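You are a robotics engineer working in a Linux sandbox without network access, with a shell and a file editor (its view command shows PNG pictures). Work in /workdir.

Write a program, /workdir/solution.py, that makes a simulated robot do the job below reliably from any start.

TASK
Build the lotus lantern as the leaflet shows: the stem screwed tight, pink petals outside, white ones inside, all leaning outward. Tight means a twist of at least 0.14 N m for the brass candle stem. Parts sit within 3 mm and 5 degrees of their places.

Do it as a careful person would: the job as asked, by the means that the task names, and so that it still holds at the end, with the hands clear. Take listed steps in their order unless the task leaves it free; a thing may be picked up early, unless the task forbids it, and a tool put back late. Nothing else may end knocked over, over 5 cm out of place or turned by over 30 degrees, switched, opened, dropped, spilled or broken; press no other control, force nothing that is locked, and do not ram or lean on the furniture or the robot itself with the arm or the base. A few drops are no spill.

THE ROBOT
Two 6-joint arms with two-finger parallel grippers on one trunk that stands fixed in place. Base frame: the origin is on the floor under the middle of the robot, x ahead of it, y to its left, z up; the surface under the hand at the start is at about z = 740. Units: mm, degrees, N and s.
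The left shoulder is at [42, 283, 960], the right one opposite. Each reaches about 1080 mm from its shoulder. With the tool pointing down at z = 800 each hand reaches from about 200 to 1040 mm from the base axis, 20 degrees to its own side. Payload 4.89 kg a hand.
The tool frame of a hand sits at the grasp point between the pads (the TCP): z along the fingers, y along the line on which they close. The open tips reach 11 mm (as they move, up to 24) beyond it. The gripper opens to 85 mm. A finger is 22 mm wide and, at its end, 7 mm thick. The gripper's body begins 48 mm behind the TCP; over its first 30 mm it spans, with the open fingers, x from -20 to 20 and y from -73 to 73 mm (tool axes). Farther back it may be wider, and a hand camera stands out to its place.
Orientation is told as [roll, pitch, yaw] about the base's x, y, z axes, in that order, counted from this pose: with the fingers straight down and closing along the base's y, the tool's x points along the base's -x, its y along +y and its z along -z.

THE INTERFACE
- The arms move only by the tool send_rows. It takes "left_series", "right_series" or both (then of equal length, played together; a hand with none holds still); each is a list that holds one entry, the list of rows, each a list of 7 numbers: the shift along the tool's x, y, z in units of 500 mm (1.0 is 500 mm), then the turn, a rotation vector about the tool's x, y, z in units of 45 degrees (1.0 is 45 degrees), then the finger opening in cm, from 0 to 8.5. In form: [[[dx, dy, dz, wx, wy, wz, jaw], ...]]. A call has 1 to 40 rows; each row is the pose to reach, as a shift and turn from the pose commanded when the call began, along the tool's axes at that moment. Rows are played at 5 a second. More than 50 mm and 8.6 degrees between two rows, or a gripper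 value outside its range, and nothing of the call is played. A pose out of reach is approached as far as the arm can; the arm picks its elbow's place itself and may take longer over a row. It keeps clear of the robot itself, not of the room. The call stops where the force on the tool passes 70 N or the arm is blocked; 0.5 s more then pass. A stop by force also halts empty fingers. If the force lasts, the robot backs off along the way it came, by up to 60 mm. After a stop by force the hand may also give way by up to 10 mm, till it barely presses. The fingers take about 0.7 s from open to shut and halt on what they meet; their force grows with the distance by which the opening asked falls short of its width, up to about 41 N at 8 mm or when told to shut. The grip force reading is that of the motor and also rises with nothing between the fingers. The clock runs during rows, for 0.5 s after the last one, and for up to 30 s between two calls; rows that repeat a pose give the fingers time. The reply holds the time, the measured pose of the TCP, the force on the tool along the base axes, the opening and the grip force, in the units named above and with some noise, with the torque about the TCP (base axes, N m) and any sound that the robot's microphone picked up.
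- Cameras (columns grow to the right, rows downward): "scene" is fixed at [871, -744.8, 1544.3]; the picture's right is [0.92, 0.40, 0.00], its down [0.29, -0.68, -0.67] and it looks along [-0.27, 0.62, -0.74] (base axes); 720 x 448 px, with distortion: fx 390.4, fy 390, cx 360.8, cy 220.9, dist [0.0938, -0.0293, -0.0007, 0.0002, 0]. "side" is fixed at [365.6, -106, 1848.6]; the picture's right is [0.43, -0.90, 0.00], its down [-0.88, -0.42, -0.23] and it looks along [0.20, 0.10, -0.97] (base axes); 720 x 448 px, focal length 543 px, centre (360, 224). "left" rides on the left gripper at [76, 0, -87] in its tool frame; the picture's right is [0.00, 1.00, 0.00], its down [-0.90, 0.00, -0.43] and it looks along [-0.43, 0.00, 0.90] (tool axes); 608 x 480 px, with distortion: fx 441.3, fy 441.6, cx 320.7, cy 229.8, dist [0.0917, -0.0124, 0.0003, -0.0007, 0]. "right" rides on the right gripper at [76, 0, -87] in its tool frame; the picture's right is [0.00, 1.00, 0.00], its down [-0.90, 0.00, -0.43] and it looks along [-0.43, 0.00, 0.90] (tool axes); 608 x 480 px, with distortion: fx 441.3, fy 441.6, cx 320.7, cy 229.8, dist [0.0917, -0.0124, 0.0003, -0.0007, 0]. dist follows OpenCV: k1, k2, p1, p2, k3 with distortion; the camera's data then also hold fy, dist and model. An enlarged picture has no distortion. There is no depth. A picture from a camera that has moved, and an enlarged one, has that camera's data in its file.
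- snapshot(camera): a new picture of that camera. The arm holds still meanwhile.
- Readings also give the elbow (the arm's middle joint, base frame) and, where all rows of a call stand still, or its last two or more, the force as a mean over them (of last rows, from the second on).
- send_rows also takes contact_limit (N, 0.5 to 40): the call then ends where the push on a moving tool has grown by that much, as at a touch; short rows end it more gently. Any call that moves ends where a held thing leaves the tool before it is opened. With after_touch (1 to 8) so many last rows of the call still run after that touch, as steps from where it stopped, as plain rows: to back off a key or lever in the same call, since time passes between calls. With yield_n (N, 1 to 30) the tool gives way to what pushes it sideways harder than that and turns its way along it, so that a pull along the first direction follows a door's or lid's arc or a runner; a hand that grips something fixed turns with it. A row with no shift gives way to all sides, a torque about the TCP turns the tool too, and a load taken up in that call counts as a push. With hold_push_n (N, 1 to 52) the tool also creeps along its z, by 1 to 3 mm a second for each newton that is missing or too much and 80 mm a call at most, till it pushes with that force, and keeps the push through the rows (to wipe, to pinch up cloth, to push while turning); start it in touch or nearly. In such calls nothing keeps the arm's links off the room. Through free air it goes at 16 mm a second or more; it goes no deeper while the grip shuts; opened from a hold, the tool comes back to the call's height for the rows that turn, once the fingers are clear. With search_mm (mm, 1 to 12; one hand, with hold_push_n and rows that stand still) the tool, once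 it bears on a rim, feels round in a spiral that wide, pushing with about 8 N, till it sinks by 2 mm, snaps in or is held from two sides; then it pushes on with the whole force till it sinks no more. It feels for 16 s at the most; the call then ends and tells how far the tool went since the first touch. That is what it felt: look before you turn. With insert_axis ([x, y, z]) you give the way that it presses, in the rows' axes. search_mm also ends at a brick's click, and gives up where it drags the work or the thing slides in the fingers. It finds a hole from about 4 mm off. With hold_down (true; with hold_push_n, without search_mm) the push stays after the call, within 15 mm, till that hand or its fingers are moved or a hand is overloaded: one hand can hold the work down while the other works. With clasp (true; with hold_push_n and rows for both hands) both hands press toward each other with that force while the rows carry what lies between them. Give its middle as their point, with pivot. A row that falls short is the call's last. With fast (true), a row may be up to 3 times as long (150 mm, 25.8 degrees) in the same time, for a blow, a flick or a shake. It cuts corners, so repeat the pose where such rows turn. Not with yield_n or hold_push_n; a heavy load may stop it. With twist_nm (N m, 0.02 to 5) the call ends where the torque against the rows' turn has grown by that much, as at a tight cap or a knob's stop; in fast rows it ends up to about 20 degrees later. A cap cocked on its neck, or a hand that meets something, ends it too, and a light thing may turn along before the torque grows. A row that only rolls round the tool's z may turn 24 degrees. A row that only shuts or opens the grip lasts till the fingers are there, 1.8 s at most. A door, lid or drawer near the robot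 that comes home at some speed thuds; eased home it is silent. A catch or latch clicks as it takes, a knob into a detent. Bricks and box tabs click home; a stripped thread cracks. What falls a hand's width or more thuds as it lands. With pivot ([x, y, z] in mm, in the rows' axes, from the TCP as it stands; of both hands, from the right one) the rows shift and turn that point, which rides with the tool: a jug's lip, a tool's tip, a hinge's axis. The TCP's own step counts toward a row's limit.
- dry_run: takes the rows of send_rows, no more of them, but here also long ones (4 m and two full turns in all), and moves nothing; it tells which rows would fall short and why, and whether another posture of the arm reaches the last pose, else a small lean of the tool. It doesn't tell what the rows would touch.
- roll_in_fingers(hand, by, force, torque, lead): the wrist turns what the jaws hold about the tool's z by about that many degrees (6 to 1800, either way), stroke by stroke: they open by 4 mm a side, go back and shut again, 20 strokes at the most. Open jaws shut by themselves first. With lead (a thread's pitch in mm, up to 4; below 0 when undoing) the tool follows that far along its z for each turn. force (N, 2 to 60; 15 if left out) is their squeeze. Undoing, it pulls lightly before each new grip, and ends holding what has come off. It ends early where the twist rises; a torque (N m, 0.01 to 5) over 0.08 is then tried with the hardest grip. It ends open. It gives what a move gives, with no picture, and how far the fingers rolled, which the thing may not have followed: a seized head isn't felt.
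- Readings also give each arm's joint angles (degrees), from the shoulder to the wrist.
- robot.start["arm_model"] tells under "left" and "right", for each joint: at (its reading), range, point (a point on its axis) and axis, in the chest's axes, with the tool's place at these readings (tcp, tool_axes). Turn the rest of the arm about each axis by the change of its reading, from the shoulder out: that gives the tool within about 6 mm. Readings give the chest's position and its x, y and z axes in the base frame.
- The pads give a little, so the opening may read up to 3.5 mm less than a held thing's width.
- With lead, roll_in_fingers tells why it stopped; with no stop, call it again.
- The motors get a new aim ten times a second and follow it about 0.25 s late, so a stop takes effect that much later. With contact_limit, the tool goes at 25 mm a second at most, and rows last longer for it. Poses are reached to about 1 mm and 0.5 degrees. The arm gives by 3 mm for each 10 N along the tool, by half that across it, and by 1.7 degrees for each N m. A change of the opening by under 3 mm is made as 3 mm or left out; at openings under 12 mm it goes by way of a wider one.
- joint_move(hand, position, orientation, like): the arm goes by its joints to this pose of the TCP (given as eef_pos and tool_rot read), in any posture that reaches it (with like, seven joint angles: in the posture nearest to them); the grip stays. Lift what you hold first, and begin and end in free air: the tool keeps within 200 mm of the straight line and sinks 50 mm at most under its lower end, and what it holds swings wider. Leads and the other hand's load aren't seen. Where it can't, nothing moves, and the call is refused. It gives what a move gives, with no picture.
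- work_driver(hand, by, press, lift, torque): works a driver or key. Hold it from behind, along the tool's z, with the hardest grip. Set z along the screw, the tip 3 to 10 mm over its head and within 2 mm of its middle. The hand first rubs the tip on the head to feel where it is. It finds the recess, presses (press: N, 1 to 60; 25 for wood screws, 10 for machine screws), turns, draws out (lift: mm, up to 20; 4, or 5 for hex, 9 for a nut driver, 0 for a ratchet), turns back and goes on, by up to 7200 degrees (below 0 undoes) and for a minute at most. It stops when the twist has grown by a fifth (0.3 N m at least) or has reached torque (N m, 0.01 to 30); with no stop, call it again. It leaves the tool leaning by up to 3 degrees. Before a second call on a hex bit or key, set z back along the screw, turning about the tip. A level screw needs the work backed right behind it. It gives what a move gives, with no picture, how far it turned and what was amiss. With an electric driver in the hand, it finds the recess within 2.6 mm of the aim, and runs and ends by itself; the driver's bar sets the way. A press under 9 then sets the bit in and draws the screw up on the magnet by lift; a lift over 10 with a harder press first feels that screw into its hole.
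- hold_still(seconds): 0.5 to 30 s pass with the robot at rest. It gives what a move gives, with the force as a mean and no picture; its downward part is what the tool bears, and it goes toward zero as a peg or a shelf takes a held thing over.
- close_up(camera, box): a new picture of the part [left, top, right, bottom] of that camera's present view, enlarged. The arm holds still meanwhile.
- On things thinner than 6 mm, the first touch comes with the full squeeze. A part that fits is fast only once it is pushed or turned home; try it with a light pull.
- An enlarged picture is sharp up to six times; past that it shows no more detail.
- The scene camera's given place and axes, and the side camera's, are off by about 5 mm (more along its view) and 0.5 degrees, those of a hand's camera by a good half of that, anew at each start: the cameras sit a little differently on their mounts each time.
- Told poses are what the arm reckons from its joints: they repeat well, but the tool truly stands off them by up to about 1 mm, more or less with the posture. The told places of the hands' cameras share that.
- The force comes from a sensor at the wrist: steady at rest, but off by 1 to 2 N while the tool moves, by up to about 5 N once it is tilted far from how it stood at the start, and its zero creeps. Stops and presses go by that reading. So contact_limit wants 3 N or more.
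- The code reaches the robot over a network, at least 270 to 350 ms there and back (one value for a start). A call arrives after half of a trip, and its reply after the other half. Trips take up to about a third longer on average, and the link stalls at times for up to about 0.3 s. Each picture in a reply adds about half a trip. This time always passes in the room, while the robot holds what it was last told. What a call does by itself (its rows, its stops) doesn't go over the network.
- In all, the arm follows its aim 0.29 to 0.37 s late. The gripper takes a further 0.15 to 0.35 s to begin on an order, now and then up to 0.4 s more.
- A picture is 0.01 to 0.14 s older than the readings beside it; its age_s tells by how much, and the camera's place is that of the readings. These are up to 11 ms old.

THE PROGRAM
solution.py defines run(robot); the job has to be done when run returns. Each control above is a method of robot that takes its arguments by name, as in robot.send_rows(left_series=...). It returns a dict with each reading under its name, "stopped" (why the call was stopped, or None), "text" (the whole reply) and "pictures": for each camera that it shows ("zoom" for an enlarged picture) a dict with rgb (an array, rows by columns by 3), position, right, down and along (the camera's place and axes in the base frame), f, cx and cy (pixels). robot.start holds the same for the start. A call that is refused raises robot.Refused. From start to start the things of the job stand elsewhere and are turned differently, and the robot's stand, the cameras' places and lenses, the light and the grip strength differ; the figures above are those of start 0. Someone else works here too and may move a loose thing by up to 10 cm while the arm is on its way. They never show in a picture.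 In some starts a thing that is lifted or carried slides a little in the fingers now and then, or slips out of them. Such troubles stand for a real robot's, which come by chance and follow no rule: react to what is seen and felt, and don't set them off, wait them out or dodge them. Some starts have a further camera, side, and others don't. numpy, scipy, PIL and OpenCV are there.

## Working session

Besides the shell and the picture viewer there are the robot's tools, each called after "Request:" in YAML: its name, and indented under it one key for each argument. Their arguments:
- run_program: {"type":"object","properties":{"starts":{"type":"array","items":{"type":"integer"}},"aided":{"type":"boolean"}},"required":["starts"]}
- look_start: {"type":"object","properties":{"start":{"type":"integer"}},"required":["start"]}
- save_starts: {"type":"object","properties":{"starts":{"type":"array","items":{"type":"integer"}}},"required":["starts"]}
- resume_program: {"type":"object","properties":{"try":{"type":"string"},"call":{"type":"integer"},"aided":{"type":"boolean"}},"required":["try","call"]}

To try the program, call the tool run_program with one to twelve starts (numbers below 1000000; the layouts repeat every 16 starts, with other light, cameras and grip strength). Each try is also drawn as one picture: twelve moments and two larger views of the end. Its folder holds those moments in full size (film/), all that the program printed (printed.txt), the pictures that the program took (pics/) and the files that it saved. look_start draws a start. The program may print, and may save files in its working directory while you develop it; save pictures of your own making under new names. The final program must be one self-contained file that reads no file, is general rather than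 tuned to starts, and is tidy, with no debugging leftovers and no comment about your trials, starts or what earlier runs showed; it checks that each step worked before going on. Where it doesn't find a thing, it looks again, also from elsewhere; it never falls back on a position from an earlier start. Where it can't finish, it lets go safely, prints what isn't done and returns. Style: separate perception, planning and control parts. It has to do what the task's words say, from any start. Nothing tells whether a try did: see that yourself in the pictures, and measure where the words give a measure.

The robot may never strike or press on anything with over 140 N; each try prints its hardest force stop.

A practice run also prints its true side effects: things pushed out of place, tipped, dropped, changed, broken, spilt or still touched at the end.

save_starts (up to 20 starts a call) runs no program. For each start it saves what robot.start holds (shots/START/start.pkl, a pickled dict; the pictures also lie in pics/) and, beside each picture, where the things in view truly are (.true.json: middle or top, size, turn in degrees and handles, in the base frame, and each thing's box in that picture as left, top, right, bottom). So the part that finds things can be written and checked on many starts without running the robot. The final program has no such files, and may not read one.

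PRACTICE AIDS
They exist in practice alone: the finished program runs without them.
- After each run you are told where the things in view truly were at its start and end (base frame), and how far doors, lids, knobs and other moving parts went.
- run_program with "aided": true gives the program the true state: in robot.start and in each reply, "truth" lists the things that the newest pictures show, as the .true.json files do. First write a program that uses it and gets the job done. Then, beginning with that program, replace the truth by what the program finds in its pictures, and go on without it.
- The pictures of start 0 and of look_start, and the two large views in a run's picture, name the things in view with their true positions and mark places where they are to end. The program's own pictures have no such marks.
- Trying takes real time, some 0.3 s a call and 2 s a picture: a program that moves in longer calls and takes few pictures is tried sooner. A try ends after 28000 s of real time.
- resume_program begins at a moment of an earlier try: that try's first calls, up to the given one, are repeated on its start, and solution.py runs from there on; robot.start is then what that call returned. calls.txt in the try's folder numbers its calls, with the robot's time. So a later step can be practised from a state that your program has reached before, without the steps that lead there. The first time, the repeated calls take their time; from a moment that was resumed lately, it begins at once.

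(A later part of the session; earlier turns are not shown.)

```bash
cd /workdir && cat src/60_build.py
```

```text
# ======================================================================================
# Control: getting about, and looking over the table
# ======================================================================================

PARKING = ([480.0, 450.0, 1050.0], [330.0, 600.0, 1120.0])      # near and far, for the left hand
STATIONS = (                            # the cameras' x, left y, right y, z and dip
    (680, 230, -330, 1280, 68), (540, 230, -330, 1280, 78), (400, 230, -330, 1280, 83))
FURTHER_STATIONS = (
    ((440, 140, -200, 1210, 76), (620, 140, -200, 1210, 66)),
    ((420, 320, -420, 1200, 84), (640, 320, -420, 1200, 72)))
CALIBRATION_LOOKS = ((0, 64.5, 280), (70, 80, 240), (-70, 55, 240))     # bearing, dip, distance


class Scout:
    """Keeps the scene up to date and leads the arms through it."""

    def __init__(self, robot):
        self.body = Body(robot)
        self.arms = self.body.arms
        self.scene, self.outdated = None, True
        self.further_stations = itertools.chain([()], itertools.cycle(FURTHER_STATIONS))

    def room_for(self, hand):
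        return Room(self.scene, figure=self.arms[OTHER[hand]].figure)

    def way_to(self, hand, goal):
        arm = self.arms[hand]
        return route(self.room_for(hand), arm.kinematics, arm.aim, goal, arm.gap, arm.load)

    def travel(self, hand, goal, opening=None):
        """Lead a hand to a pose on a clear way; an idle other hand makes room if it has to."""
        if opening is not None:
            self.arms[hand].opening = opening
        path = self.way_to(hand, goal)
        if path is None and self.arms[OTHER[hand]].load is None:
            self.park(OTHER[hand], far=True)
            path = self.way_to(hand, goal)
        if path is None:
            raise Setback(f"the {hand} hand has no clear way")
        self.body.play({hand: path}, settle=1)

    @staticmethod
    def parking(hand, far=False):
        return pose_of(np.array(PARKING[far]) * [1, SIDE[hand], 1], TOOL_DOWN)

    def park(self, hand, far=False):
        arm, goal = self.arms[hand], self.parking(hand, far)
        if any(gap_between(arm.aim, self.parking(hand, f))[0] < 10 for f in {far, True}):
            return
        path = self.way_to(hand, goal) if self.scene else None
        if path is None:
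            above = raised(arm.aim, goal[2, 3] - 60)
            path = line(arm.aim, above) + (glide(arm.kinematics, above, goal) or line(above, goal))
        self.body.play({hand: path})

    def withdraw(self, hand):
        """Take a hand away from whatever it was at: a part straight up, bare fingers backward."""
        arm = self.arms[hand]
        if arm.load is None and arm.opening < arm.width - 2 and arm.width > 3:
            self.body.release(hand)
        if self.scene is None or self.room_for(hand).clearance(
                arm.kinematics, arm.aim, arm.gap, arm.load) >= TRAVEL_CLEARANCE:
            return
        goal = shifted(arm.aim, 60 * UP) if arm.load else backed(arm.aim, 60)
        if arm.can_follow([goal]):
            self.body.move(hand, goal, step=12)

    def look_over_table(self):
        """Pictures of the whole table; after the first time, from further places as well."""
        views = []
        for arm in self.arms.values():
            arm.opening = WIDE_OPEN
        for x, *ys, z, dip in STATIONS + next(self.further_stations):
            self.body.play({hand: line(self.arms[hand].aim, camera_tool([x, y, z], 0, dip, 0))
                            for hand, y in zip(HANDS, ys)}, settle=2)
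            views += [self.body.look(hand) for hand in HANDS]
        self.body.play({hand: line(self.arms[hand].aim, self.parking(hand)) for hand in HANDS})
        return views

    def calibrate_cameras(self, base):
        """Learn from close views of the bare base how the cameras sit; returns the base's pose."""
        views = []
        for hand in HANDS:
            for look in CALIBRATION_LOOKS:
                self.body.move(hand, camera_tool(base[:3, 3], *look), settle=2)
                views.append(self.body.look(hand, transform(base, circle(BASE_RADIUS + 3))))
            self.body.move(hand, self.parking(hand))
        result = calibrate(views, base)
        if result is None:
            raise Setback("the base's slots don't show from close by")
        for hand in HANDS:
            self.arms[hand].mount = result[0][hand]
        return result[1]

    def survey(self):
        """Find everything anew; only which places in the lantern are filled is kept."""
        views = self.look_over_table()
        base = track_base(views, self.scene) if self.scene else find_base(views)
        if base is None:
            raise Setback("the base is not to be seen")
        if self.scene is None:
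            base = self.calibrate_cameras(base)
            for view in views:
                view.pose = view.tool @ self.arms[view.hand].mount
        scene = Scene(base, find_leaflet(views, base), find_racks(views))
        if self.scene:
            scene.filled, scene.ground = self.scene.filled, self.scene.ground
            scene.leaflet = self.scene.leaflet if scene.leaflet is None else scene.leaflet
        find_parts(views, scene, self.scene.loose if self.scene else [])
        self.scene, self.outdated = scene, False


# ======================================================================================
# Control: building the lantern
# ======================================================================================

THREAD_PITCH = 1.25
TIGHTENING, TIGHT = 0.24, 0.17          # N m: what is asked of the wrist, and what has to be felt
MOST_STEPS, MOST_SETBACKS = 90, 10      # the setbacks count anew after each part that is set


class Builder(Scout):
    def __init__(self, robot):
        super().__init__(robot)
        self.refused = robot.Refused
        self.planner = Planner({hand: arm.kinematics for hand, arm in self.arms.items()})

    # ---- taking, handing over and laying down

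    def approach(self, pick):
        """Look at the part from close by and put the open fingers round it.

        Returns the pick as it now is, or None if the close look calls for another plan."""
        hand, scene = pick.hand, self.scene
        self.park(OTHER[hand])
        self.travel(hand, backed(pick.tool, LOOK_BACK), WIDE_OPEN)
        part = self.look_at(hand, pick.part)
        pick = self.planner.pick(scene, Room(scene), part, hand,
                                 pick.grip.following(pick.part, part))
        if pick:
            self.arms[hand].opening = pick.grip.opening
            self.body.line_up(hand, backed(pick.tool, 36), tolerance=1.0)
            self.reach_for(pick)
        return pick

    def take(self, pick):
        self.body.grasp(pick.hand, pick.load(self.arms[pick.hand].tool))
        self.scene.loose.remove(pick.part)
        self.lift(pick.hand)

    def look_at(self, hand, part):
        """Replace a loose part of the scene by what a close view shows of it."""
        view = self.body.look(hand, surroundings(part))
        found = refit_loose(view, self.scene, part)
        if found is None:
            raise Setback(f"the {NAMES[part.kind]} isn't where it was")
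        self.scene.loose[self.scene.loose.index(part)] = found
        return found

    def reach_for(self, pick):
        """Bring the open fingers round the part; where they need all the depth, feel the floor."""
        hand, grip = pick.hand, pick.grip
        arm = self.arms[hand]
        swing = finger_reach(grip.width) - finger_reach(grip.opening)
        shallow = tip_height(self.scene, pick.tool, grip.width) < TIP_HEIGHT + 1
        touched = self.body.feel_way(hand, backed(pick.tool, -(swing + 4.5) * shallow))
        if touched and (inverse(pick.tool) @ arm.tool)[2, 3] < -2.5:
            raise Setback(f"the fingers met something on their way to the {NAMES[grip.kind]}")
        if touched and swing > 0.6:
            self.body.move(hand, backed(arm.aim, swing))
        elif shallow and not touched:
            self.body.move(hand, pick.tool)

    def lift(self, hand):
        """Lift the load clear; a petal that stands in a slot comes out along its tab."""
        arm = self.arms[hand]
        upright = arm.load.kind in PETAL and arm.held[2, 2] > 0.97
        out = shifted(arm.aim, 20 * (arm.held[:3, 2] if upright else UP))
        self.body.play({hand: line(arm.aim, out, 7) + line(out, shifted(out, 35 * UP), 18)})

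    def hand_over(self, job):
        giver, taker = job.pick.hand, OTHER[job.pick.hand]
        giving, grip = self.arms[giver], job.second_grip
        self.travel(giver, giving.load.tool_for(job.meeting))
        self.travel(taker, backed(giving.held @ grip.pose, LOOK_BACK), WIDE_OPEN)
        part = self.see_load(giver, by=taker)
        self.arms[taker].opening = grip.opening
        self.body.line_up(taker, backed(part.pose @ grip.pose, 30), tolerance=1.0)
        if self.body.feel_way(taker, part.pose @ grip.pose, gentle=0):
            raise Setback("the hands touched at the handover")
        self.body.grasp(taker, grip.load)
        self.body.release(giver, play=16)
        self.body.move(giver, backed(giving.aim, LOOK_BACK), step=18)
        self.park(giver)

    def see_load(self, hand, by=None, view=None):
        """Measure in a picture how a hand holds its petal."""
        arm = self.arms[hand]
        part = Part(arm.load.kind, arm.held)
        part = fit_widely([view or self.body.look(by or hand, surroundings(part))], part)
        if part.support < 0.45:
            raise Setback(f"the {NAMES[part.kind]} doesn't sit in the {hand} hand as it should")
        arm.load = replace(arm.load, pose=inverse(arm.tool) @ part.pose)
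        return part

    def lay_down(self, hand):
        arm = self.arms[hand]
        pose = self.planner.resting_place(self.scene, hand, arm.load, arm.held[:3, 3])
        if pose is None:
            raise Setback(f"there is no room to lay the {NAMES[arm.load.kind]} down")
        tool = arm.load.tool_for(pose)
        self.travel(hand, shifted(tool, 60 * UP))
        self.body.move(hand, shifted(tool, 30 * UP), step=15)
        self.body.feel_way(hand, shifted(tool, -12 * UP), gentle=22)
        if arm.tool[2, 3] > tool[2, 3] + 15:
            self.scene.loose.append(Part(arm.load.kind, arm.held))
            raise Setback("the place to lay it down isn't free")
        self.scene.loose.append(Part(arm.load.kind, pose))
        self.body.move(hand, shifted(arm.aim, 1.5 * UP))
        self.body.release(hand, FINGER_PLAY)
        self.body.move(hand, backed(arm.aim, LOOK_BACK), step=18)

    def drag(self, job):
        hand, arm = job.hand, self.arms[job.hand]
        self.planner.drags.append(job)
        self.park(OTHER[hand])
        self.travel(hand, backed(job.tool, LOOK_BACK), WIDE_OPEN)
        tool = shifted(job.tool, self.look_at(hand, job.part).middle - job.part.middle)
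        arm.opening = 0.0
        self.body.line_up(hand, backed(tool, 22), tolerance=1.0)
        self.outdated = True
        if not self.body.feel_way(hand, backed(tool, -6), gentle=14, force=3):
            raise Setback(f"the fingers don't feel the {NAMES[job.part.kind]}")
        self.body.play({hand: line(arm.aim, shifted(arm.aim, job.shift), 3)}, hold_push_n=3)
        arm.aim = arm.tool
        self.body.move(hand, backed(arm.aim, LOOK_BACK), step=18)

    # ---- setting parts in

    def see_base(self, view, *parts, about=None):
        fit = refit_base([view], self.scene, *parts, about=about)
        if fit.support < 0.45:
            raise Setback("the base isn't where it was")
        self.scene.base = fit.pose

    def feel_into(self, hand, mouth, depth, search, tries):
        """Lower the load from the pose `mouth` until it goes in by `depth`, trying round about."""
        arm = self.arms[hand]
        for _ in range(tries):
            pose = mouth @ pose_of(search.next_offset())
            self.body.line_up(hand, arm.load.tool_for(shifted(pose, 3.5 * UP)), tolerance=0.3)
            self.body.feel_way(hand, shifted(arm.aim, -(depth + 9) * UP), gentle=depth + 9)
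            reached = (inverse(mouth) @ arm.held)[:3, 3]
            if reached[2] < -depth:
                return True
            search.rule_out(reached)
            self.body.move(hand, shifted(arm.aim, (3.5 - reached[2]) * UP), step=6)
        return False

    def set_petal(self, hand, place):
        arm, scene = self.arms[hand], self.scene
        self.travel(hand, arm.load.tool_for(shifted(scene.seat(place, lean=0), HOVER * UP)))
        self.see_load(hand)
        if self.planner.setting_cost(scene, self.room_for(hand), hand, arm.load, place) >= NO_WAY:
            raise Setback("the petal can't go in as it is held")
        self.body.move(hand, arm.load.tool_for(shifted(scene.seat(place, lean=0), 70 * UP)), 15)
        for _ in range(2):
            mouth = slot_pose(scene.base, *place)
            lookout, shows_slot = self.planner.lookout(scene, hand, arm.load, place)
            if self.body.feel_way(hand, lookout, gentle=0):
                raise Setback("the petal touched something over its slot")
            view = self.body.look(hand, np.r_[surroundings(Part(place[0], arm.held)),
                                              transform(mouth, circle(25))])
            petal = self.see_load(hand, view=view)
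            if shows_slot:
                self.see_base(view, petal, about=mouth)
            if self.feel_into(hand, slot_pose(scene.base, *place), SLOT_DEPTH - 3.5,
                              HoleSearch(0.6, (0.6, 1.2)), tries=5):
                break
        else:
            raise Setback("the petal doesn't go into its slot")
        self.body.move(hand, shifted(arm.aim, -2 * UP))
        self.body.release(hand)
        scene.filled.append(place)
        self.body.move(hand, backed(arm.aim, LOOK_BACK), step=14, settle=1)
        self.check_place(self.body.look(hand, surroundings(Part(place[0], scene.seat(place)))), place)

    def check_place(self, view, place):
        """See that a part stands in its place; if it doesn't seem to, look from other sides."""
        part = fit_seated([view], self.scene, place)
        if part.support < 0.4 or not is_seated(part, self.scene, place):
            self.review()
            if place not in self.scene.filled:
                raise Setback(f"the {NAMES[part.kind]} doesn't stand in its place")

    def set_round(self, hand):
        arm, scene = self.arms[hand], self.scene
        kind = arm.load.kind
        seat = self.planner.round_seat(scene, hand, arm.load)
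        self.travel(hand, arm.load.tool_for(shifted(seat, 45 * UP)))
        view = self.body.look(hand)
        part = fit_rings([view], Part(kind, arm.held), (3, 0.3, 3, 0.5, 2), arm.tool[:3, :3])
        if part.support > SURE and np.any(np.array(gap_between(part.pose, arm.held)) > [2.5, 3]):
            arm.load = replace(arm.load, pose=inverse(arm.tool) @ part.pose)
        self.see_base(view, part)
        rim, depth = ROUND[kind].entry
        mouth = pose_of(scene.seat((kind, 0))[:3, 3] + rim * UP, seat[:3, :3])
        if not self.feel_into(hand, mouth, depth, HoleSearch(1.0, (0.9, 0.9)), tries=10):
            raise Setback(f"the {kind} doesn't go in")
        self.body.release(hand, FINGER_PLAY)
        self.finish_round(hand, kind)

    def finish_round(self, hand, kind):
        """With the open fingers round a part in its place: screw it, leave it and check it."""
        scene = self.scene
        if kind == "stem":
            self.screw_stem(hand)
        scene.filled.append((kind, 0))
        self.body.move(hand, backed(self.arms[hand].aim, LOOK_BACK), step=18, settle=1)
        view = self.body.look(hand, transform(scene.base, circle(BASE_RADIUS - 8)))
        self.see_base(view)
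        self.check_place(view, (kind, 0))

    def screw_stem(self, hand):
        """Turn the stem down until it is tight; if it won't get tight, take it off again."""
        arm = self.arms[hand]
        grip = Grip("stem", "rim", azimuth(-arm.aim[:3, 0]))
        upright = shifted(self.scene.seat(("stem", 0)) @ grip.pose, 3 * UP)
        self.body.line_up(hand, upright, tolerance=0.4)
        for _ in range(3):
            stopped = self.body.roll(hand, by=1800, torque=TIGHTENING, lead=THREAD_PITCH)
            upright = shifted(upright, (arm.tool - upright)[2, 3] * UP)
            self.body.play({hand: glide(arm.kinematics, arm.aim, upright) or [upright]})
            if stopped and self.holds_twist(hand, grip.load):
                return
        if any(self.body.roll(hand, by=-1800, lead=-THREAD_PITCH) for _ in range(3)):
            self.body.grasp(hand, grip.load)
        raise Setback("the stem doesn't get tight")

    def holds_twist(self, hand, load):
        """Whether the stem stands a twist that counts as tight without turning on."""
        arm = self.arms[hand]
        self.body.grasp(hand, load)
        rows = [arm.aim @ pose_of(rotation=turn_z(angle)) for angle in np.arange(1, 21) / 4]
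        holds = self.body.play({hand: rows}, twist_nm=TIGHT)
        self.body.release(hand, FINGER_PLAY)
        return holds

    # ---- the whole job

    def do(self, job):
        hand = job.pick.hand
        try:
            pick = self.approach(job.pick)
            if pick is None:
                return
            if is_on_stud(pick.part, self.scene):
                self.scene.loose.remove(pick.part)
                return self.finish_round(hand, "stem")
            self.take(pick)
            if job.second_grip:
                self.hand_over(job)
                hand = OTHER[hand]
        except Setback:
            self.planner.failed_picks.append(job.pick)
            raise
        try:
            if job.place is None:
                self.lay_down(hand)
            elif job.place[0] in PETAL:
                self.set_petal(hand, job.place)
            else:
                self.set_round(hand)
        except Setback:
            self.planner.failed_settings.append((hand, job.place))
            raise

    def free_hands(self):
        """Leave off safely: draw back, lay down what is held, and park."""
        for hand in sorted(HANDS, key=lambda hand: self.arms[hand].load is not None):
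            self.withdraw(hand)
            if self.arms[hand].load:
                self.lay_down(hand)
            if self.scene:
                self.park(hand)

    def let_go(self):
        """Leave off for good.  What finds no better place is put down right under the hand."""
        for way_out in (self.free_hands, self.put_down):
            try:
                return way_out()
            except (Setback, self.refused) as trouble:
                print(f"Setback: {trouble}.")

    def put_down(self):
        for hand, arm in self.arms.items():
            if arm.load:
                drop = arm.load.cloud(arm.aim)[:, 2].min() - TABLE_Z + 10
                self.body.feel_way(hand, shifted(arm.aim, -drop * UP))
                self.body.release(hand, FINGER_PLAY)
                self.body.move(hand, backed(arm.aim, LOOK_BACK), step=18)

    def review(self):
        """Look at the lantern from three sides to see which places are filled."""
        hand = min(HANDS, key=lambda hand: gap_between(self.arms[hand].aim, self.scene.base)[0])
        self.park(OTHER[hand])
        middle, views = self.scene.base[:3, 3] + 35 * UP, []
        for bearing in (0, 65, -65):
            self.travel(hand, camera_tool(middle, bearing, 52, 340), WIDE_OPEN)
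            views.append(self.body.look(hand, middle + box_corners([-115, -115, -35],
                                                                   [115, 115, 45])))
        self.park(hand)
        review_places(views, self.scene)

    def lacking(self):
        """The kinds of parts that the lantern still lacks, in the leaflet's order."""
        return [kind for kind in SHAPE if self.scene is None or self.scene.free_places(kind)]

    def step(self):
        """Do the next job.  Tells whether there is none left and the lantern looks right."""
        if not self.lacking():
            self.review()
            if self.lacking():
                raise Setback("the lantern doesn't look complete")
            return True
        kind = self.lacking()[0]
        job = self.planner.next_job(self.scene, kind)
        if job:
            (self.drag if isinstance(job, Drag) else self.do)(job)
            return False
        if kind != "stem" and not any(part.kind == kind for part in self.scene.loose):
            self.review()
        raise Setback(f"no {NAMES[kind]} is to be had")

    def build(self):
        """Tells whether the lantern was built.  After a setback it looks at everything anew."""
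        setbacks, most_filled = 0, 0
        for _ in range(MOST_STEPS):
            try:
                if self.outdated:
                    self.free_hands()
                    self.survey()
                if self.step():
                    return True
                if len(self.scene.filled) > most_filled:
                    setbacks, most_filled = 0, len(self.scene.filled)
            except (Setback, self.refused) as trouble:
                print(f"Setback: {trouble}.")
                setbacks, self.outdated = setbacks + 1, True
                if setbacks > MOST_SETBACKS:
                    break
        return False


def run(robot):
    builder = Builder(robot)
    if builder.build():
        print("The lantern is built.")
        return
    builder.let_go()
    lacking = [NAMES[kind] for kind in builder.lacking()]
    print("Not done:", ", ".join(lacking) or "the last inspection")
```

```bash
cd /workdir && cat src/40_room.py src/50_body.py dev/trace.py
```

```text
# ======================================================================================
# Planning: keeping clear of things on the way
# ======================================================================================

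FAR = 40.0                              # a clearance that is plenty
TRAVEL_CLEARANCE, NARROW_PASSAGE = 18.0, 4.0
LEAST_LEEWAY = 3.0
ROW_SHIFT, ROW_TURN = 46.0, 8.2


@dataclass
class Load:
    """A part in a hand, with its pose in the tool frame and the width that the fingers feel."""
    kind: str
    pose: np.ndarray
    width: float

    def cloud(self, tool):
        return transform(tool @ self.pose, SHAPE[self.kind].cloud)

    def tool_for(self, pose):
        return pose @ inverse(self.pose)


def figure_of(kinematics, tool, opening, load=None):
    """An arm as balls (x, y, z, radius), for the other arm to keep off."""
    hand = transform(tool, hand_points(round(opening))[0])
    balls = [np.c_[hand, np.full(len(hand), 3.0)]]
    posture = kinematics.solve(tool)
    if posture:
        balls.append(np.c_[posture.balls, posture.radii + 10])
    if load:
        cloud = load.cloud(tool)
        balls.append(np.c_[cloud, np.zeros(len(cloud))])
    return np.concatenate(balls)


class Room:
    """What an arm has to keep off: the things of a scene, and perhaps the other arm."""

    def __init__(self, scene, without=(), figure=np.zeros((0, 4))):
        parts = [part for part in scene.built + scene.loose if part not in without]
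        self.drums = np.array([(*scene.base[:2, 3], BASE_RADIUS, BASE_TOP)]
                              + [(*part.pose[:2, 3], ROUND[part.kind].radius, part.pose[2, 3])
                                 for part in parts if part.kind in ROUND])
        self.racks = [(inverse(pose), np.r_[shape.half, 0]) for shape, pose in scene.racks]
        self.to_leaflet = None if scene.leaflet is None else inverse(scene.leaflet)
        petals = np.concatenate([part.cloud for part in parts if part.kind in PETAL]
                                + [np.zeros((1, 3))])
        self.points = np.concatenate([petals, figure[:, :3]])
        self.radii = np.concatenate([np.full(len(petals), 0.5), figure[:, 3]])
        self.tree = cKDTree(self.points)

    def solid_distances(self, points):
        """From the base, the round parts, the boards, the leaflet, the wall and the next desk."""
        x, y, z = points.T
        gaps = [np.maximum(cdist(points[:, :2], self.drums[:, :2]) - self.drums[:, 2],
                           z[:, None] - self.drums[:, 3]).min(axis=1),
                np.maximum(WORK_HALF_SIZE[1] - np.abs(y - WORK_MIDDLE[1]), z - TABLE_Z - 70)]
        gaps += [box_distances(transform(to_rack, points), -half - 100 * UP, half)
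                 for to_rack, half in self.racks]
        if self.to_leaflet is not None:
            x, y, z = transform(self.to_leaflet, points).T
            depth, _, height = LEAFLET.TOP
            face = (z * depth - x * height) / np.hypot(depth, height)
            gaps += [np.max([face, np.abs(y) - LEAFLET.HALF_WIDTH, z - height], axis=0) - 4,
                     LEAFLET.WALL - x]
        return np.min(gaps, axis=0)

    def distance_to(self, cloud):
        return min(self.solid_distances(cloud).min(), self.tree.query(cloud)[0].min() - 2)

    def clearance(self, kinematics, tool, opening, load=None):
        """The least gap around the arm, the hand and its load; negative where they don't fit.

        The fingers' ends may go close to things and right down to the table, the rest may not."""
        posture = kinematics.solve(tool)
        if posture is None or posture.leeway < 0:
            return -FAR
        points, slim = hand_points(round(opening))
        hand, boxes = transform(tool, points), gripper_boxes(opening)
        local = transform(inverse(tool), self.points)
        near = box_distances(local, boxes.min(axis=(0, 1)), boxes.max(axis=(0, 1))) < FAR + self.radii
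        hand[slim, 2] += 4
        gaps = [np.minimum(self.solid_distances(hand), hand[:, 2] - TABLE_Z) - 3 * ~slim,
                box_distances(local[near, None], boxes[:, 0], boxes[:, 1])
                - self.radii[near, None] - 3 * ~SLIM_BOXES,
                np.minimum(self.solid_distances(posture.balls), posture.balls[:, 2] - TABLE_Z)
                - posture.radii - 8,
                (cdist(posture.balls, self.points) - self.radii).min(axis=1) - posture.radii - 8]
        if load:
            cloud = load.cloud(tool)
            gaps += [self.distance_to(cloud), cloud[:, 2] - TABLE_Z]
        return min(np.min(gap, initial=FAR) for gap in gaps)

    def clearance_along(self, kinematics, tools, opening, load=None, enough=0.0):
        """The least clearance at these poses; it gives up at the first one below `enough`."""
        least = FAR
        for tool in tools:
            least = min(least, self.clearance(kinematics, tool, opening, load))
            if least < enough:
                break
        return least


def line(start, goal, step=ROW_SHIFT):
    """Evenly spaced poses on the shortest way from `start` (left out) to `goal`."""
    distance, angle = gap_between(start, goal)
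    count = int(max(1, np.ceil(distance / step), np.ceil(angle / ROW_TURN)))
    return [blend(start, goal, (k + 1) / count) for k in range(count)]


def glide(kinematics, start, goal):
    """Like line(), but the wrist rolls the way round that its range allows.  None if it can't."""
    ends = [kinematics.solve(pose) for pose in (start, goal)]
    if None in ends:
        return None
    swing = unit(np.cross(start[:3, 2], goal[:3, 2])) * angle_between(start[:3, 2], goal[:3, 2])
    count = len(line(start, goal))
    while count < 150:
        path = [start]
        for share in np.arange(1, count + 1) / count:
            pose = pose_of(start[:3, 3] + share * (goal - start)[:3, 3],
                           turn(share * swing) @ start[:3, :3])
            posture = kinematics.solve(pose)
            if posture is None:
                return None
            roll = ends[0].roll + share * (ends[1].roll - ends[0].roll)
            path.append(pose @ pose_of(rotation=turn_z((roll - posture.roll) * kinematics.mirror[1])))
        excess = max(gap_between(a, b)[1] for a, b in zip(path, path[1:])) / ROW_TURN
        if excess <= 1:
            return path[1:-1] + [goal]
        count = int(np.ceil(count * excess))
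    return None


def raised(pose, height):
    return shifted(pose, max(0.0, height - pose[2, 3]) * UP)


def ways_between(kinematics, start, goal):
    """Paths that go up, across and down to the goal, the lowest first."""
    ends = [[raised(start, height), raised(goal, height)]
            for height in (0, *(TABLE_Z + np.array([130, 170, 220, 290, 400])))]
    bent = [[a, pose_of([520, (a + b)[1, 3] / 2, max(a[2, 3], b[2, 3])], blend(a, b, 0.5)[:3, :3]), b]
            for a, b in ends[3:]]
    for corners in ends + bent:
        path = []
        for a, b in zip([start] + corners, corners + [goal]):
            leg = [] if max(gap_between(a, b)) < 0.1 else glide(kinematics, a, b)
            if leg is None:
                break
            path += path[-1:] * bool(leg) + leg
        else:
            yield path or [goal]


def route(room, kinematics, start, goal, opening, load=None):
    """The lowest way to the goal that is well clear, else the widest one; None if there is none."""
    at_start, at_goal = (room.clearance(kinematics, pose, opening, load) for pose in (start, goal))
    if at_goal < 0:
        return None
    plenty = min(TRAVEL_CLEARANCE, at_start - 2, at_goal - 2)
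    widest, best = min(NARROW_PASSAGE, plenty), None
    for path in ways_between(kinematics, start, goal):
        between = [blend(a, b, 0.5) for a, b in zip([start] + path, path)]
        clearance = room.clearance_along(kinematics, path + between, opening, load, widest)
        if clearance >= plenty:
            return path
        if clearance > widest + (best is not None):
            widest, best = clearance, path
    return best


def camera_tool(target, bearing, dip, distance, mount=CAMERA_MOUNT):
    """The tool pose from which a hand's camera looks at a target, along this bearing and dip."""
    along = np.cos(np.radians(dip)) * heading(bearing) - np.sin(np.radians(dip)) * UP
    right = heading(bearing + 90)
    camera = pose_of(target - distance * along, np.c_[right, np.cross(along, right), along])
    return camera @ inverse(mount)

# ======================================================================================
# Control: moving the arms and taking pictures
# ======================================================================================

ROWS_PER_CALL = 40
TOUCH = 4.0                             # N
WIDTH_TOLERANCE = 2.5
DELICATE = ("liner", "tealight")        # held with about half the force


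class Setback(Exception):
    """A step went wrong in a way that a new look and a new try may mend."""


class Arm:
    """What is known of one arm: where it is told to be, where it is, and what it feels."""

    def __init__(self, hand, start):
        self.hand = hand
        self.kinematics = Kinematics(hand, start["arm_model"][hand],
                                     np.array(start["chest position"], float))
        self.mount = CAMERA_MOUNT
        self.read(start)
        self.aim = self.tool
        self.opening = min(self.width, WIDE_OPEN)
        self.load = None

    def read(self, reply):
        angles = Rotation.from_euler("xyz", reply[self.hand + "_tool_rot"], degrees=True)
        self.tool = pose_of(reply[self.hand + "_eef_pos"], angles.as_matrix() @ TOOL_DOWN)
        self.width = float(reply[self.hand + "_width"])
        self.force = np.array(reply[self.hand + "_ft_force"], float)
        self.torque = np.array(reply[self.hand + "_ft_torque"], float)

    @property
    def gap(self):
        """How far apart the fingers stand."""
        return self.load.width if self.load else self.opening

    @property
    def held(self):
        """The pose of the part in the hand."""
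        return self.tool @ self.load.pose

    @property
    def figure(self):
        return figure_of(self.kinematics, self.aim, self.gap, self.load)

    def can_follow(self, path):
        """Whether the poses are in reach, and the wrist needn't unwind between two of them."""
        postures = [self.kinematics.solve(pose) for pose in [self.aim] + path]
        rolls = [posture.roll for posture in postures if posture]
        return all(postures[1:]) and np.abs(np.diff(rolls)).max(initial=0) < 90

    def row(self, pose):
        step = inverse(self.aim) @ pose
        return [*map(float, step[:3, 3] / 500), *map(float, turn_vector(step[:3, :3]) / 45),
                float(np.clip(self.opening, 0, WIDE_OPEN)) / 10]


class Body:
    """The robot's controls in terms of poses."""

    def __init__(self, robot):
        self.robot = robot
        self.arms = {hand: Arm(hand, robot.start) for hand in HANDS}
        self.reply = robot.start

    def take_in(self, reply):
        self.reply = reply
        for arm in self.arms.values():
            arm.read(reply)

    def play(self, paths, settle=0, **options):
        """Lead the hands along their paths together.

        With options that ask for a stop, it tells whether one came; other stops are setbacks."""
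        if not all(self.arms[hand].can_follow(path) for hand, path in paths.items()):
            raise Setback("a pose is out of reach")
        length = max(map(len, paths.values())) + settle
        rest = {self.arms[hand]: path + path[-1:] * (length - len(path))
                for hand, path in paths.items()}
        while any(rest.values()):
            count = min(self.rows_that_fit(arm, path) for arm, path in rest.items())
            series = {arm.hand + "_series": [[arm.row(pose) for pose in path[:count]]]
                      for arm, path in rest.items()}
            self.take_in(self.robot.send_rows(**series, **options))
            stopped = self.reply["stopped"]
            short = any(np.any(np.array(gap_between(arm.tool, path[count - 1])) > [10, 5])
                        for arm, path in rest.items())
            for arm, path in rest.items():
                arm.aim = arm.tool if stopped or short else path[count - 1]
                del path[:count]
            self.check_loads()
            if stopped and options:
                return True
            if stopped or short:
                raise Setback(stopped or "an arm fell short of its aim")
        return False

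    def check_loads(self):
        for arm in self.arms.values():
            if arm.load and abs(arm.width - arm.load.width) > WIDTH_TOLERANCE:
                kind, arm.load = arm.load.kind, None
                raise Setback(f"the {NAMES[kind]} left the {arm.hand} hand")

    @staticmethod
    def rows_that_fit(arm, path):
        """How many of these poses one call can take; a row can't turn by more than half a turn."""
        fits = [gap_between(arm.aim, pose)[1] < 172 for pose in path[:ROWS_PER_CALL]]
        return (fits + [False]).index(False)

    def move(self, hand, goal, step=ROW_SHIFT, settle=0):
        self.play({hand: line(self.arms[hand].aim, goal, step)}, settle)

    def line_up(self, hand, goal, tolerance):
        """Move to the goal, and mend what the readings show to be missing."""
        arm = self.arms[hand]
        self.move(hand, goal, step=15, settle=1)
        for _ in range(3):
            arm.aim = arm.tool
            if np.linalg.norm(np.cross((goal - arm.tool)[:3, 3], UP)) < tolerance:
                break
            self.move(hand, goal, settle=1)

    def feel_way(self, hand, goal, gentle=8.0, force=TOUCH):
        """Move slowly to the goal, the last mm more so.  Tells whether a touch ended it."""
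        start = self.arms[hand].aim
        distance = gap_between(start, goal)[0]
        if distance < gentle + 2:
            path = line(start, goal, 1.5)
        else:
            knee = blend(start, goal, 1 - gentle / distance)
            path = line(start, knee, 4.0) + line(knee, goal, 1.5)
        return self.play({hand: path}, contact_limit=force)

    def set_fingers(self, hand, opening):
        arm = self.arms[hand]
        arm.opening = opening
        self.move(hand, arm.aim)

    def grasp(self, hand, load):
        """Shut on a part, and check by the width that it is between the fingers."""
        arm = self.arms[hand]
        self.set_fingers(hand, load.width - 4 if load.kind in DELICATE else 0)
        if abs(arm.width - load.width) > WIDTH_TOLERANCE:
            raise Setback(f"the fingers shut to {arm.width:.0f} mm on the {NAMES[load.kind]}")
        arm.load = replace(load, width=arm.width)

    def release(self, hand, play=RELEASE_PLAY):
        arm = self.arms[hand]
        arm.load = None
        self.set_fingers(hand, min(arm.width + play, WIDE_OPEN))

    def roll(self, hand, **options):
        """Turn a screwed part stroke by stroke.  Tells whether it stopped by itself."""
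        arm = self.arms[hand]
        arm.load = None
        self.take_in(self.robot.roll_in_fingers(hand=hand, force=20, **options))
        arm.aim, arm.opening = arm.tool, arm.width
        return bool(self.reply["stopped"])

    def look(self, hand, points=None):
        """A picture from a hand's camera; given points, an enlarged one that holds them all."""
        arm = self.arms[hand]
        if points is None:
            picture = self.robot.snapshot(camera=hand)["pictures"][hand]
        else:
            picture = self.robot.close_up(camera=hand,
                                          box=self.frame_for(hand, points))["pictures"]["zoom"]
        axes = Rotation.from_matrix(np.c_[picture["right"], picture["down"], picture["along"]])
        tool = pose_of(arm.tool[:3, 3], axes.as_matrix() @ CAMERA_MOUNT[:3, :3].T)
        return View(picture, hand, tool, min(arm.width + 1, WIDE_OPEN), arm.mount)

    def frame_for(self, hand, points):
        arm = self.arms[hand]
        whole = View(self.robot.start["pictures"][hand], hand, arm.tool, arm.width, arm.mount)
        pixels = np.clip(whole.project(points), 0, whole.size)
        low, high = pixels.min(axis=0), pixels.max(axis=0)
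        size = whole.size * np.clip(np.max((high - low) / whole.size), 0.2, 1.0)
        corner = np.clip((low + high - size) / 2, 0, whole.size - size)
        return [int(v) for v in np.r_[corner, corner + size]]
import pickle, time
np.set_printoptions(precision=1, suppress=True, linewidth=200)
_B = []
def _t():
    return '%4.0f' % _B[0].body.reply['time_s']
def _rpy(p): return Rotation.from_matrix(p[:3, :3]).as_euler('xyz', degrees=True)
def _d(a, b):
    d = inverse(a) @ b
    return '%s %s' % (d[:3, 3], _rpy(d))
_KEEP = ('rgb', 'hand', 'tool', 'opening', 'pose', 'focal', 'centre', 'distortion', 'size')
_n = [0]
def _scene(sc):
    return None if sc is None else dict(base=sc.base, leaflet=sc.leaflet, racks=[(RACKS.index(s), p) for s, p in sc.racks], loose=[(p.kind, p.pose, p.support) for p in sc.loose], filled=list(sc.filled), ground=sc.ground)
def _wrap(cls, name, before=None, after=None):
    old = getattr(cls, name)
    def new(self, *a, **k):
        c = before(self, *a, **k) if before else None
        r = old(self, *a, **k)
        if after: after(self, r, c, *a, **k)
        return r
    setattr(cls, name, new)
def _wrapf(name, after):
    old = globals()[name]
    def new(*a, **k):
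        r = old(*a, **k); after(r, *a, **k); return r
    globals()[name] = new
def _look(self, v, c, hand, points=None):
    _n[0] += 1; v.n = _n[0]
    d = {k: v.__dict__[k] for k in _KEEP}
    arms = {h: (a.tool, a.width, a.mount, a.load and (a.load.kind, a.load.pose, a.load.width)) for h, a in self.arms.items()}
    pickle.dump((d, dict(scene=_scene(_B[0].scene), arms=arms, t=self.reply['time_s'])), open('v%03d.pkl' % _n[0], 'wb'))
_wrap(Body, 'look', after=_look)
_wrap(Builder, '__init__', after=lambda self, r, c, robot: _B.append(self))
def _job(self, job):
    p = job.pick; g = p.grip
    print(_t(), 'JOB', p.part.kind, p.part.middle.round(), '%.2f' % p.part.support, p.hand, g.style, g.angle, 'in' if g.camera_inside else 'out', 'c%.0f' % p.cost, '->', job.place,
          job.second_grip and (job.second_grip.angle, job.second_grip.camera_inside, job.meeting[:3, 3].round()), 'cpu %.0f' % time.process_time())
_wrap(Builder, 'do', before=_job)
_wrap(Builder, 'drag', before=lambda self, j: print(_t(), 'DRAG', j.part.kind, j.part.middle.round(), j.hand, j.shift), after=lambda self, r, c, j: print(_t(), '  dragged'))
_wrap(Scout, 'survey', after=lambda self, r, c: print(_t(), 'SURVEY v%d' % _n[0], 'base', self.scene.base[:2, 3], '%.1f' % azimuth(self.scene.base[:3, 0]), 'leaflet', self.scene.leaflet is not None, 'racks', len(self.scene.racks), ' '.join('%s%.2f' % (p.kind[0], p.support) for p in self.scene.loose)))
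_wrapf('refit_loose', lambda r, v, sc, p: print(_t(), '  loose v%d' % v.n, r and ('%.2f' % r.support, _d(pose_of(p.middle, p.pose[:3, :3]), pose_of(r.middle, r.pose[:3, :3])))))
_wrap(Builder, 'see_load', before=lambda self, hand, **k: Part(self.arms[hand].load.kind, self.arms[hand].held),
      after=lambda self, r, p, hand, **k: print(_t(), '  held v%d %.2f' % (_n[0], r.support), _d(pose_of(p.middle, p.pose[:3, :3]), pose_of(r.middle, r.pose[:3, :3]))))
_wrapf('refit_base', lambda r, vs, *a, **k: print(_t(), '  base v%d %.2f %.0f' % (_n[0], r.support, r.evidence), r.values[[0, 1, 5]]))
_wrapf('fit_rings', lambda r, vs, p, *a, **k: print(_t(), '  rings v%d %.2f' % (_n[0], r.support), _d(p.pose, r.pose)) if len(a) > 1 else None)
_wrapf('fit_seated', lambda r, vs, sc, place: print(_t(), '  seated v%d' % _n[0], place, '%.2f' % r.support, _d(sc.seat(place, 0), r.pose)))
_wrap(Body, 'grasp', after=lambda self, r, c, hand, load: print(_t(), '  grasp', hand, self.arms[hand].width, self.reply[hand + '_grip_force']))
_wrap(Body, 'roll', after=lambda self, r, c, hand, **k: print(_t(), '  roll', self.reply.get('fingers rolled'), self.reply['stopped'], self.arms[hand].tool[:3, 3], self.reply[hand + '_joint angles'][6]))
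_wrap(Builder, 'reach_for', after=lambda self, r, c, pick: print(_t(), '  reach', (inverse(pick.tool) @ self.arms[pick.hand].tool)[:3, 3], 'tips %.1f' % tip_height(self.scene, self.arms[pick.hand].tool, pick.grip.width)))
_M = [None]
def _into(self, hand, mouth, *a, **k): _M[0] = mouth
_wrap(Builder, 'feel_into', before=_into, after=lambda *a, **k: _M.__setitem__(0, None))
def _fw0(self, hand, *a, **k):
    arm = self.arms[hand]
    return (inverse(_M[0]) @ arm.held)[:3, 3] if _M[0] is not None and arm.load else arm.tool
def _fw(self, r, c, hand, goal, **k):
    arm = self.arms[hand]
    if c.shape == (3,): print(_t(), '  press', c, '->', (inverse(_M[0]) @ arm.held)[:3, 3], r, arm.force)
    elif r: print(_t(), '  touch', (inverse(goal) @ arm.tool)[:3, 3], arm.force)
_wrap(Body, 'feel_way', before=_fw0, after=_fw)
def _in(self, r, c, reply):
    s = reply.get('stopped'); extra = [l for l in reply['text'].split('\n') if 'sound' in l.lower() or 'heard' in l.lower()]
    if (s and 'as much as was asked' not in s) or extra: print(_t(), '  !!', s, extra)
_wrap(Body, 'take_in', after=_in)
_wrap(Builder, 'lay_down', after=lambda self, r, c, hand: print(_t(), '  laid', self.scene.loose[-1].middle))
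MOST_SETBACKS = 4
```

```bash
cd /workdir && grep -n -A8 "DRAG" runs/019_start71/printed.txt | cut -c1-200 | head -40; grep -n "hold_push" runs/019_start71/calls.txt | cut -c1-400 | head; sed -n 1,3p runs/019_start71/calls.txt | cut -c1-300; ls runs/019_start71 | head -20
```

```text
112: 630 DRAG pink [519. 460. 754.] left [ 2.6 13.8  0. ]
113- 638   loose v46 ('0.81', '[-1.  -0.  -0.7] [ 0.7  0.5 -0.1]')
114- 646   touch [-0.2  0.3 -3.7] [ 0.5 -0.2  1.1]
115- 650   dragged
116- 671   seated v56 ('pink', 2) 0.68 [-0.4 -0.5  0.9] [-2.7 -0.5 -0.5]
117- 671   seated v56 ('pink', 0) 0.54 [-0.4 -1.4 -0.1] [-3.9  0.4 -0.4]
118- 671   seated v56 ('pink', 4) 0.67 [ 0.9 -1.2  0.7] [-3.7 -0.   0.2]
119- 671   seated v56 ('pink', 1) 0.52 [ 1.3 -0.4  0.8] [-3.3 -1.6  0.1]
120- 671   seated v56 ('pink', 3) 0.64 [-1.2 -0.3  1.4] [-3.2  0.2 -1.3]
--
123: 671 DRAG pink [519. 460. 754.] left [-10.6   9.1   0. ]
124- 679   loose v57 ('0.81', '[-0.7  0.  -0.7] [-0.7  0.3 -0. ]')
125- 685   touch [-0.7  0.1 -4.2] [0.5 0.7 1.1]
126- 689   dragged
127- 710   seated v67 ('pink', 2) 0.70 [ 0.1 -0.4  0.6] [-2.6 -0.5 -0.3]
128- 710   seated v67 ('pink', 0) 0.55 [-0.  -1.1 -0.6] [-4.  -0.5 -1.1]
129- 710   seated v67 ('pink', 4) 0.70 [ 0.1 -1.8  0.3] [-4.3  1.5  2.1]
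130- 710   seated v67 ('pink', 1) 0.58 [2.2 0.1 0.8] [-3.1 -2.5  0.1]
131- 710   seated v67 ('pink', 3) 0.68 [-0.8 -1.7  1.5] [-4.1  0.7 -0.2]
--
134: 710 DRAG pink [519. 460. 754.] left [42.5 14.7  0. ]
135- 722   loose v68 ('0.82', '[-0.7  0.3 -0.6] [-0.   0.4  0.1]')
136- 729   touch [-0.9 -0.1 -4.4] [0.6 0.2 1.2]
137- 735   dragged
138- 756   seated v78 ('pink', 2) 0.70 [-0.  -0.5  0.1] [-2.6 -0.8 -0.5]
139- 756   seated v78 ('pink', 0) 0.54 [-0.5 -1.4 -0.2] [-3.8  0.5 -0.7]
140- 756   seated v78 ('pink', 4) 0.66 [ 0.7 -1.2  0.8] [-3.8  0.1  0.2]
141- 756   seated v78 ('pink', 1) 0.53 [ 1.6 -1.   0.3] [-3.7 -2.4 -1.2]
142- 756   seated v78 ('pink', 3) 0.65 [-1.3 -0.8  1.2] [-3.5  0.3 -1.1]
--
145: 756 DRAG pink [519. 459. 754.] left [-44.2   8.4   0. ]
146- 767   loose v79 ('0.79', '[-0.9 -0.  -0.8] [ 0.5  0.6 -0. ]')
147- 773   touch [ 0.1  0.6 -3.5] [0.5 0.9 1.4]
148- 779   dragged
149- 800   seated v89 ('pink', 2) 0.72 [ 0.6 -0.7 -0.8] [-2.6 -0.6 -0.2]
150- 800   seated v89 ('pink', 0) 0.53 [-0.3 -0.9 -1.4] [-3.6 -0.1 -0.9]
151- 800   seated v89 ('pink', 4) 0.63 [-0.3 -0.6 -1.4] [-3.2  0.5  0.7]
152- 800   seated v89 ('pink', 1) 0.58 [ 1.8 -0.1  1.5] [-3.4 -2.2  0.3]
153- 800   seated v89 ('pink', 3) 0.67 [-1.  -1.8  0.9] [-4.1  0.8 -0. ]
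--
1 2.4 s send_rows
2 2.7 s snapshot
3 3.2 s snapshot
calls.txt
film
film.png
pics
printed.txt
solution.py
v001.pkl
v002.pkl
v003.pkl
v004.pkl
v005.pkl
v006.pkl
v007.pkl
v008.pkl
v009.pkl
v010.pkl
v011.pkl
v012.pkl
v013.pkl
v014.pkl
```

```bash
cd /workdir && cat dev/lib.py | head -80; cat dev/t_plan.py
```

```text
import glob,os,pickle,json,sys
_src=''.join(open(f).read()+'\n' for f in sorted(glob.glob('/workdir/src/*.py')))
open('/tmp/lib_all.py','w').write(_src)
exec(compile(_src,'/tmp/lib_all.py','exec'))
np.set_printoptions(precision=2,suppress=True,linewidth=170)
def view_of(pic,hand,pos,opening=85,mount=CAMERA_MOUNT):
    Rc=Rotation.from_matrix(np.c_[pic['right'],pic['down'],pic['along']]).as_matrix()
    return View(pic,hand,pose_of(pos,Rc@CAMERA_MOUNT[:3,:3].T),opening,mount)
def draw(view,shape,pose,im=None,k=1):
    if im is None: im=cv2.resize(view.rgb[:,:,::-1],None,fx=k,fy=k,interpolation=cv2.INTER_CUBIC)
    e=shape.edges(transform(inverse(pose),view.eye)); P=transform(pose,e.points); ok=e.visible&view.sees(P)
    for p,w in zip(view.project(P)[ok],e.weight[ok]):
        cv2.circle(im,tuple((((p+.5)*k-.5)*16).astype(int)),14,(255,0,0) if w==1 else (0,255,0) if w<.5 else (0,0,255),-1,cv2.LINE_AA,4)
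    return im
def load_view(f):
    d,extra=pickle.load(open(f+'.pkl','rb')); v=View.__new__(View); v.__dict__.update(d); return v,extra
def truth_pose(colour,c,yaw,phi):
    ctr=np.array([0,69/2-1.75,75/2]) if colour=='pink' else np.array([0,25/2-1.75,93/2])
    R=turn_z(yaw)@turn_x(phi); return pose_of(np.array(c)-R@ctr,R)
def rpy(p): return Rotation.from_matrix(p[:3,:3]).as_euler('xyz',degrees=True)
def montage(ims,cols,out,k=1):
    h,w=ims[0].shape[:2]; ims=[cv2.resize(i,(int(w*k),int(h*k)),interpolation=cv2.INTER_AREA) for i in ims]
    ims+= [ims[0]*0]*(-len(ims)%cols)
    cv2.imwrite(out,np.vstack([np.hstack(ims[i:i+cols]) for i in range(0,len(ims),cols)]))
def survey(n):
    f=glob.glob('/workdir/runs/00[78]_start%d/survey.pkl'%(n+16))[0]
    return [view_of(p,h,e) for h,p,e,r in pickle.load(open(f,'rb'))]
def truths(n):
    T={}
    for f in glob.glob('/workdir/shots/%d/pics/*.true.json'%(n%16)):
        for t in json.load(open(f))['things']: T[(t['name'],tuple(t['centre']))]=t
    return list(T.values())
def ctr_of(p):
    if p.kind in PETAL: return transform(p.pose,[0,69/2-1.75,75/2] if p.kind=='pink' else [0,25/2-1.75,93/2])
    return p.pose[:3,3]-[0,0,SHAPE[p.kind].height/2]
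def compare(p,T):
    c=ctr_of(p); t=min([t for t in T if p.kind in t['name']],key=lambda t:np.linalg.norm(c-t['centre']))
    d=c-t['centre']
    if p.kind in PETAL: return np.linalg.norm(d[:2]),d[2],wrap(azimuth(p.pose[:3,0])-t['yaw']),angle_between(p.pose[:3,2],UP)-t['tilt']
    return np.linalg.norm(d[:2]),d[2],0,0
def unpack(d):
    v=View.__new__(View); v.__dict__.update(d); return v
def calibrated(n):
    f='/tmp/cal%d.pkl'%n
    vs,cal,base,truth=pickle.load(open(glob.glob('/workdir/runs/01[45]_start%d/survey.pkl'%(n+32))[0],'rb'))
    vs=[unpack(d) for d in vs]; cal=[unpack(d) for d in cal]
    if not os.path.exists(f): pickle.dump(calibrate(cal,base),open(f,'wb'))
    m,base=pickle.load(open(f,'rb'))[:2]; k=0
    for v in vs+cal: v.pose=v.tool@m[v.hand]
    return vs,cal,base,m,k
def scene_of(n):
    f='/tmp/scene%d.pkl'%n
    if not os.path.exists(f):
        vs,cal,base,m,k=calibrated(n); sc=Scene(base,find_leaflet(vs,base),find_racks(vs))
        sc.loose=[find_round(k,vs,sc) for k in ROUND]
        for k in PETAL: sc.loose+=find_petals(k,vs,sc)
        pickle.dump((sc.base,sc.leaflet,[(RACKS.index(s),p) for s,p in sc.racks],[(p.kind,p.pose,p.support) for p in sc.loose]),open(f,'wb'))
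    b,l,r,ps=pickle.load(open(f,'rb')); sc=Scene(b,l,[(RACKS[i],p) for i,p in r],[Part(*p) for p in ps]); sc.outline_ground(); return sc
def kin_of(n):
    st=pickle.load(open('/workdir/shots/%d/start.pkl'%n,'rb'))
    return {h:Kinematics(h,st['arm_model'][h],np.array(st['chest position'],float)) for h in HANDS}
def scene_from(e):
    d=e['scene']; return Scene(d['base'],d['leaflet'],[(RACKS[i],p) for i,p in d['racks']],[Part(*p) for p in d['loose']],list(d['filled']),d['ground'])
def rv(run,n):
    v,e=load_view(glob.glob('/workdir/runs/*_start%s/v%03d.pkl'%(run,n))[-1][:-4]); return v,e,(scene_from(e) if e['scene'] else None)
def held_of(e,hand=None):
    for h,a in e['arms'].items():
        if a[3] and hand in (None,h): return Part(a[3][0],a[0]@a[3][1])
def label(im,t):
    cv2.putText(im,t,(5,22),0,.7,(0,255,255),2); return im
exec(open('/workdir/dev/lib.py').read())
import time
for n in map(int,sys.argv[1:]):
    sc=scene_of(n); P=Planner(kin_of(n)); out=[]; t0=time.process_time()
    for kind in SHAPE:
        while sc.free_places(kind) and len(out)<25:
            job=P.next_job(sc,kind)
            if job is None: out.append('STUCK '+kind+str([p.middle.round() for p in sc.loose if p.kind==kind])); break
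            if isinstance(job,Drag):
                sc.loose.remove(job.part); sc.loose.append(Part(job.part.kind,shifted(lying_flat(job.part).pose,job.shift))); P.drags.append(job); out.append('%s:DRAG%s%s'%(job.part.kind[0],job.part.middle[:2].round(),job.shift[:2].round())); continue
            p=job.pick; sc.loose.remove(p.part)
            s='%s:%s%s%d%s(%.0f)'%(p.part.kind[0],p.hand[0].upper(),p.grip.style[0],p.grip.angle,'' if p.grip.camera_inside else 'o',p.cost)
            if job.place is None:
                pose=P.resting_place(sc,p.hand,p.load(p.tool),p.part.middle)
                s+='ASIDE%s'%(None if pose is None else (p.part.middle[:2].round(),pose[:3,3].round(),round(pitch_of(pose))),)
                if pose is not None: sc.loose.append(Part(p.part.kind,pose))
            else:
                if job.second_grip: s+='>%d%s'%(job.second_grip.angle,'' if job.second_grip.camera_inside else 'o')
                if kind in PETAL:
                    h=OTHER[p.hand] if job.second_grip else p.hand
                    c=P.setting_cost(sc,Room(sc),h,(job.second_grip or p.grip).load,job.place)
                    if c>1: s+='[%.0f]'%c
                sc.filled.append(job.place)
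            out.append(s)
    print(n,'%.0fs'%(time.process_time()-t0),' '.join(out),flush=True)
```

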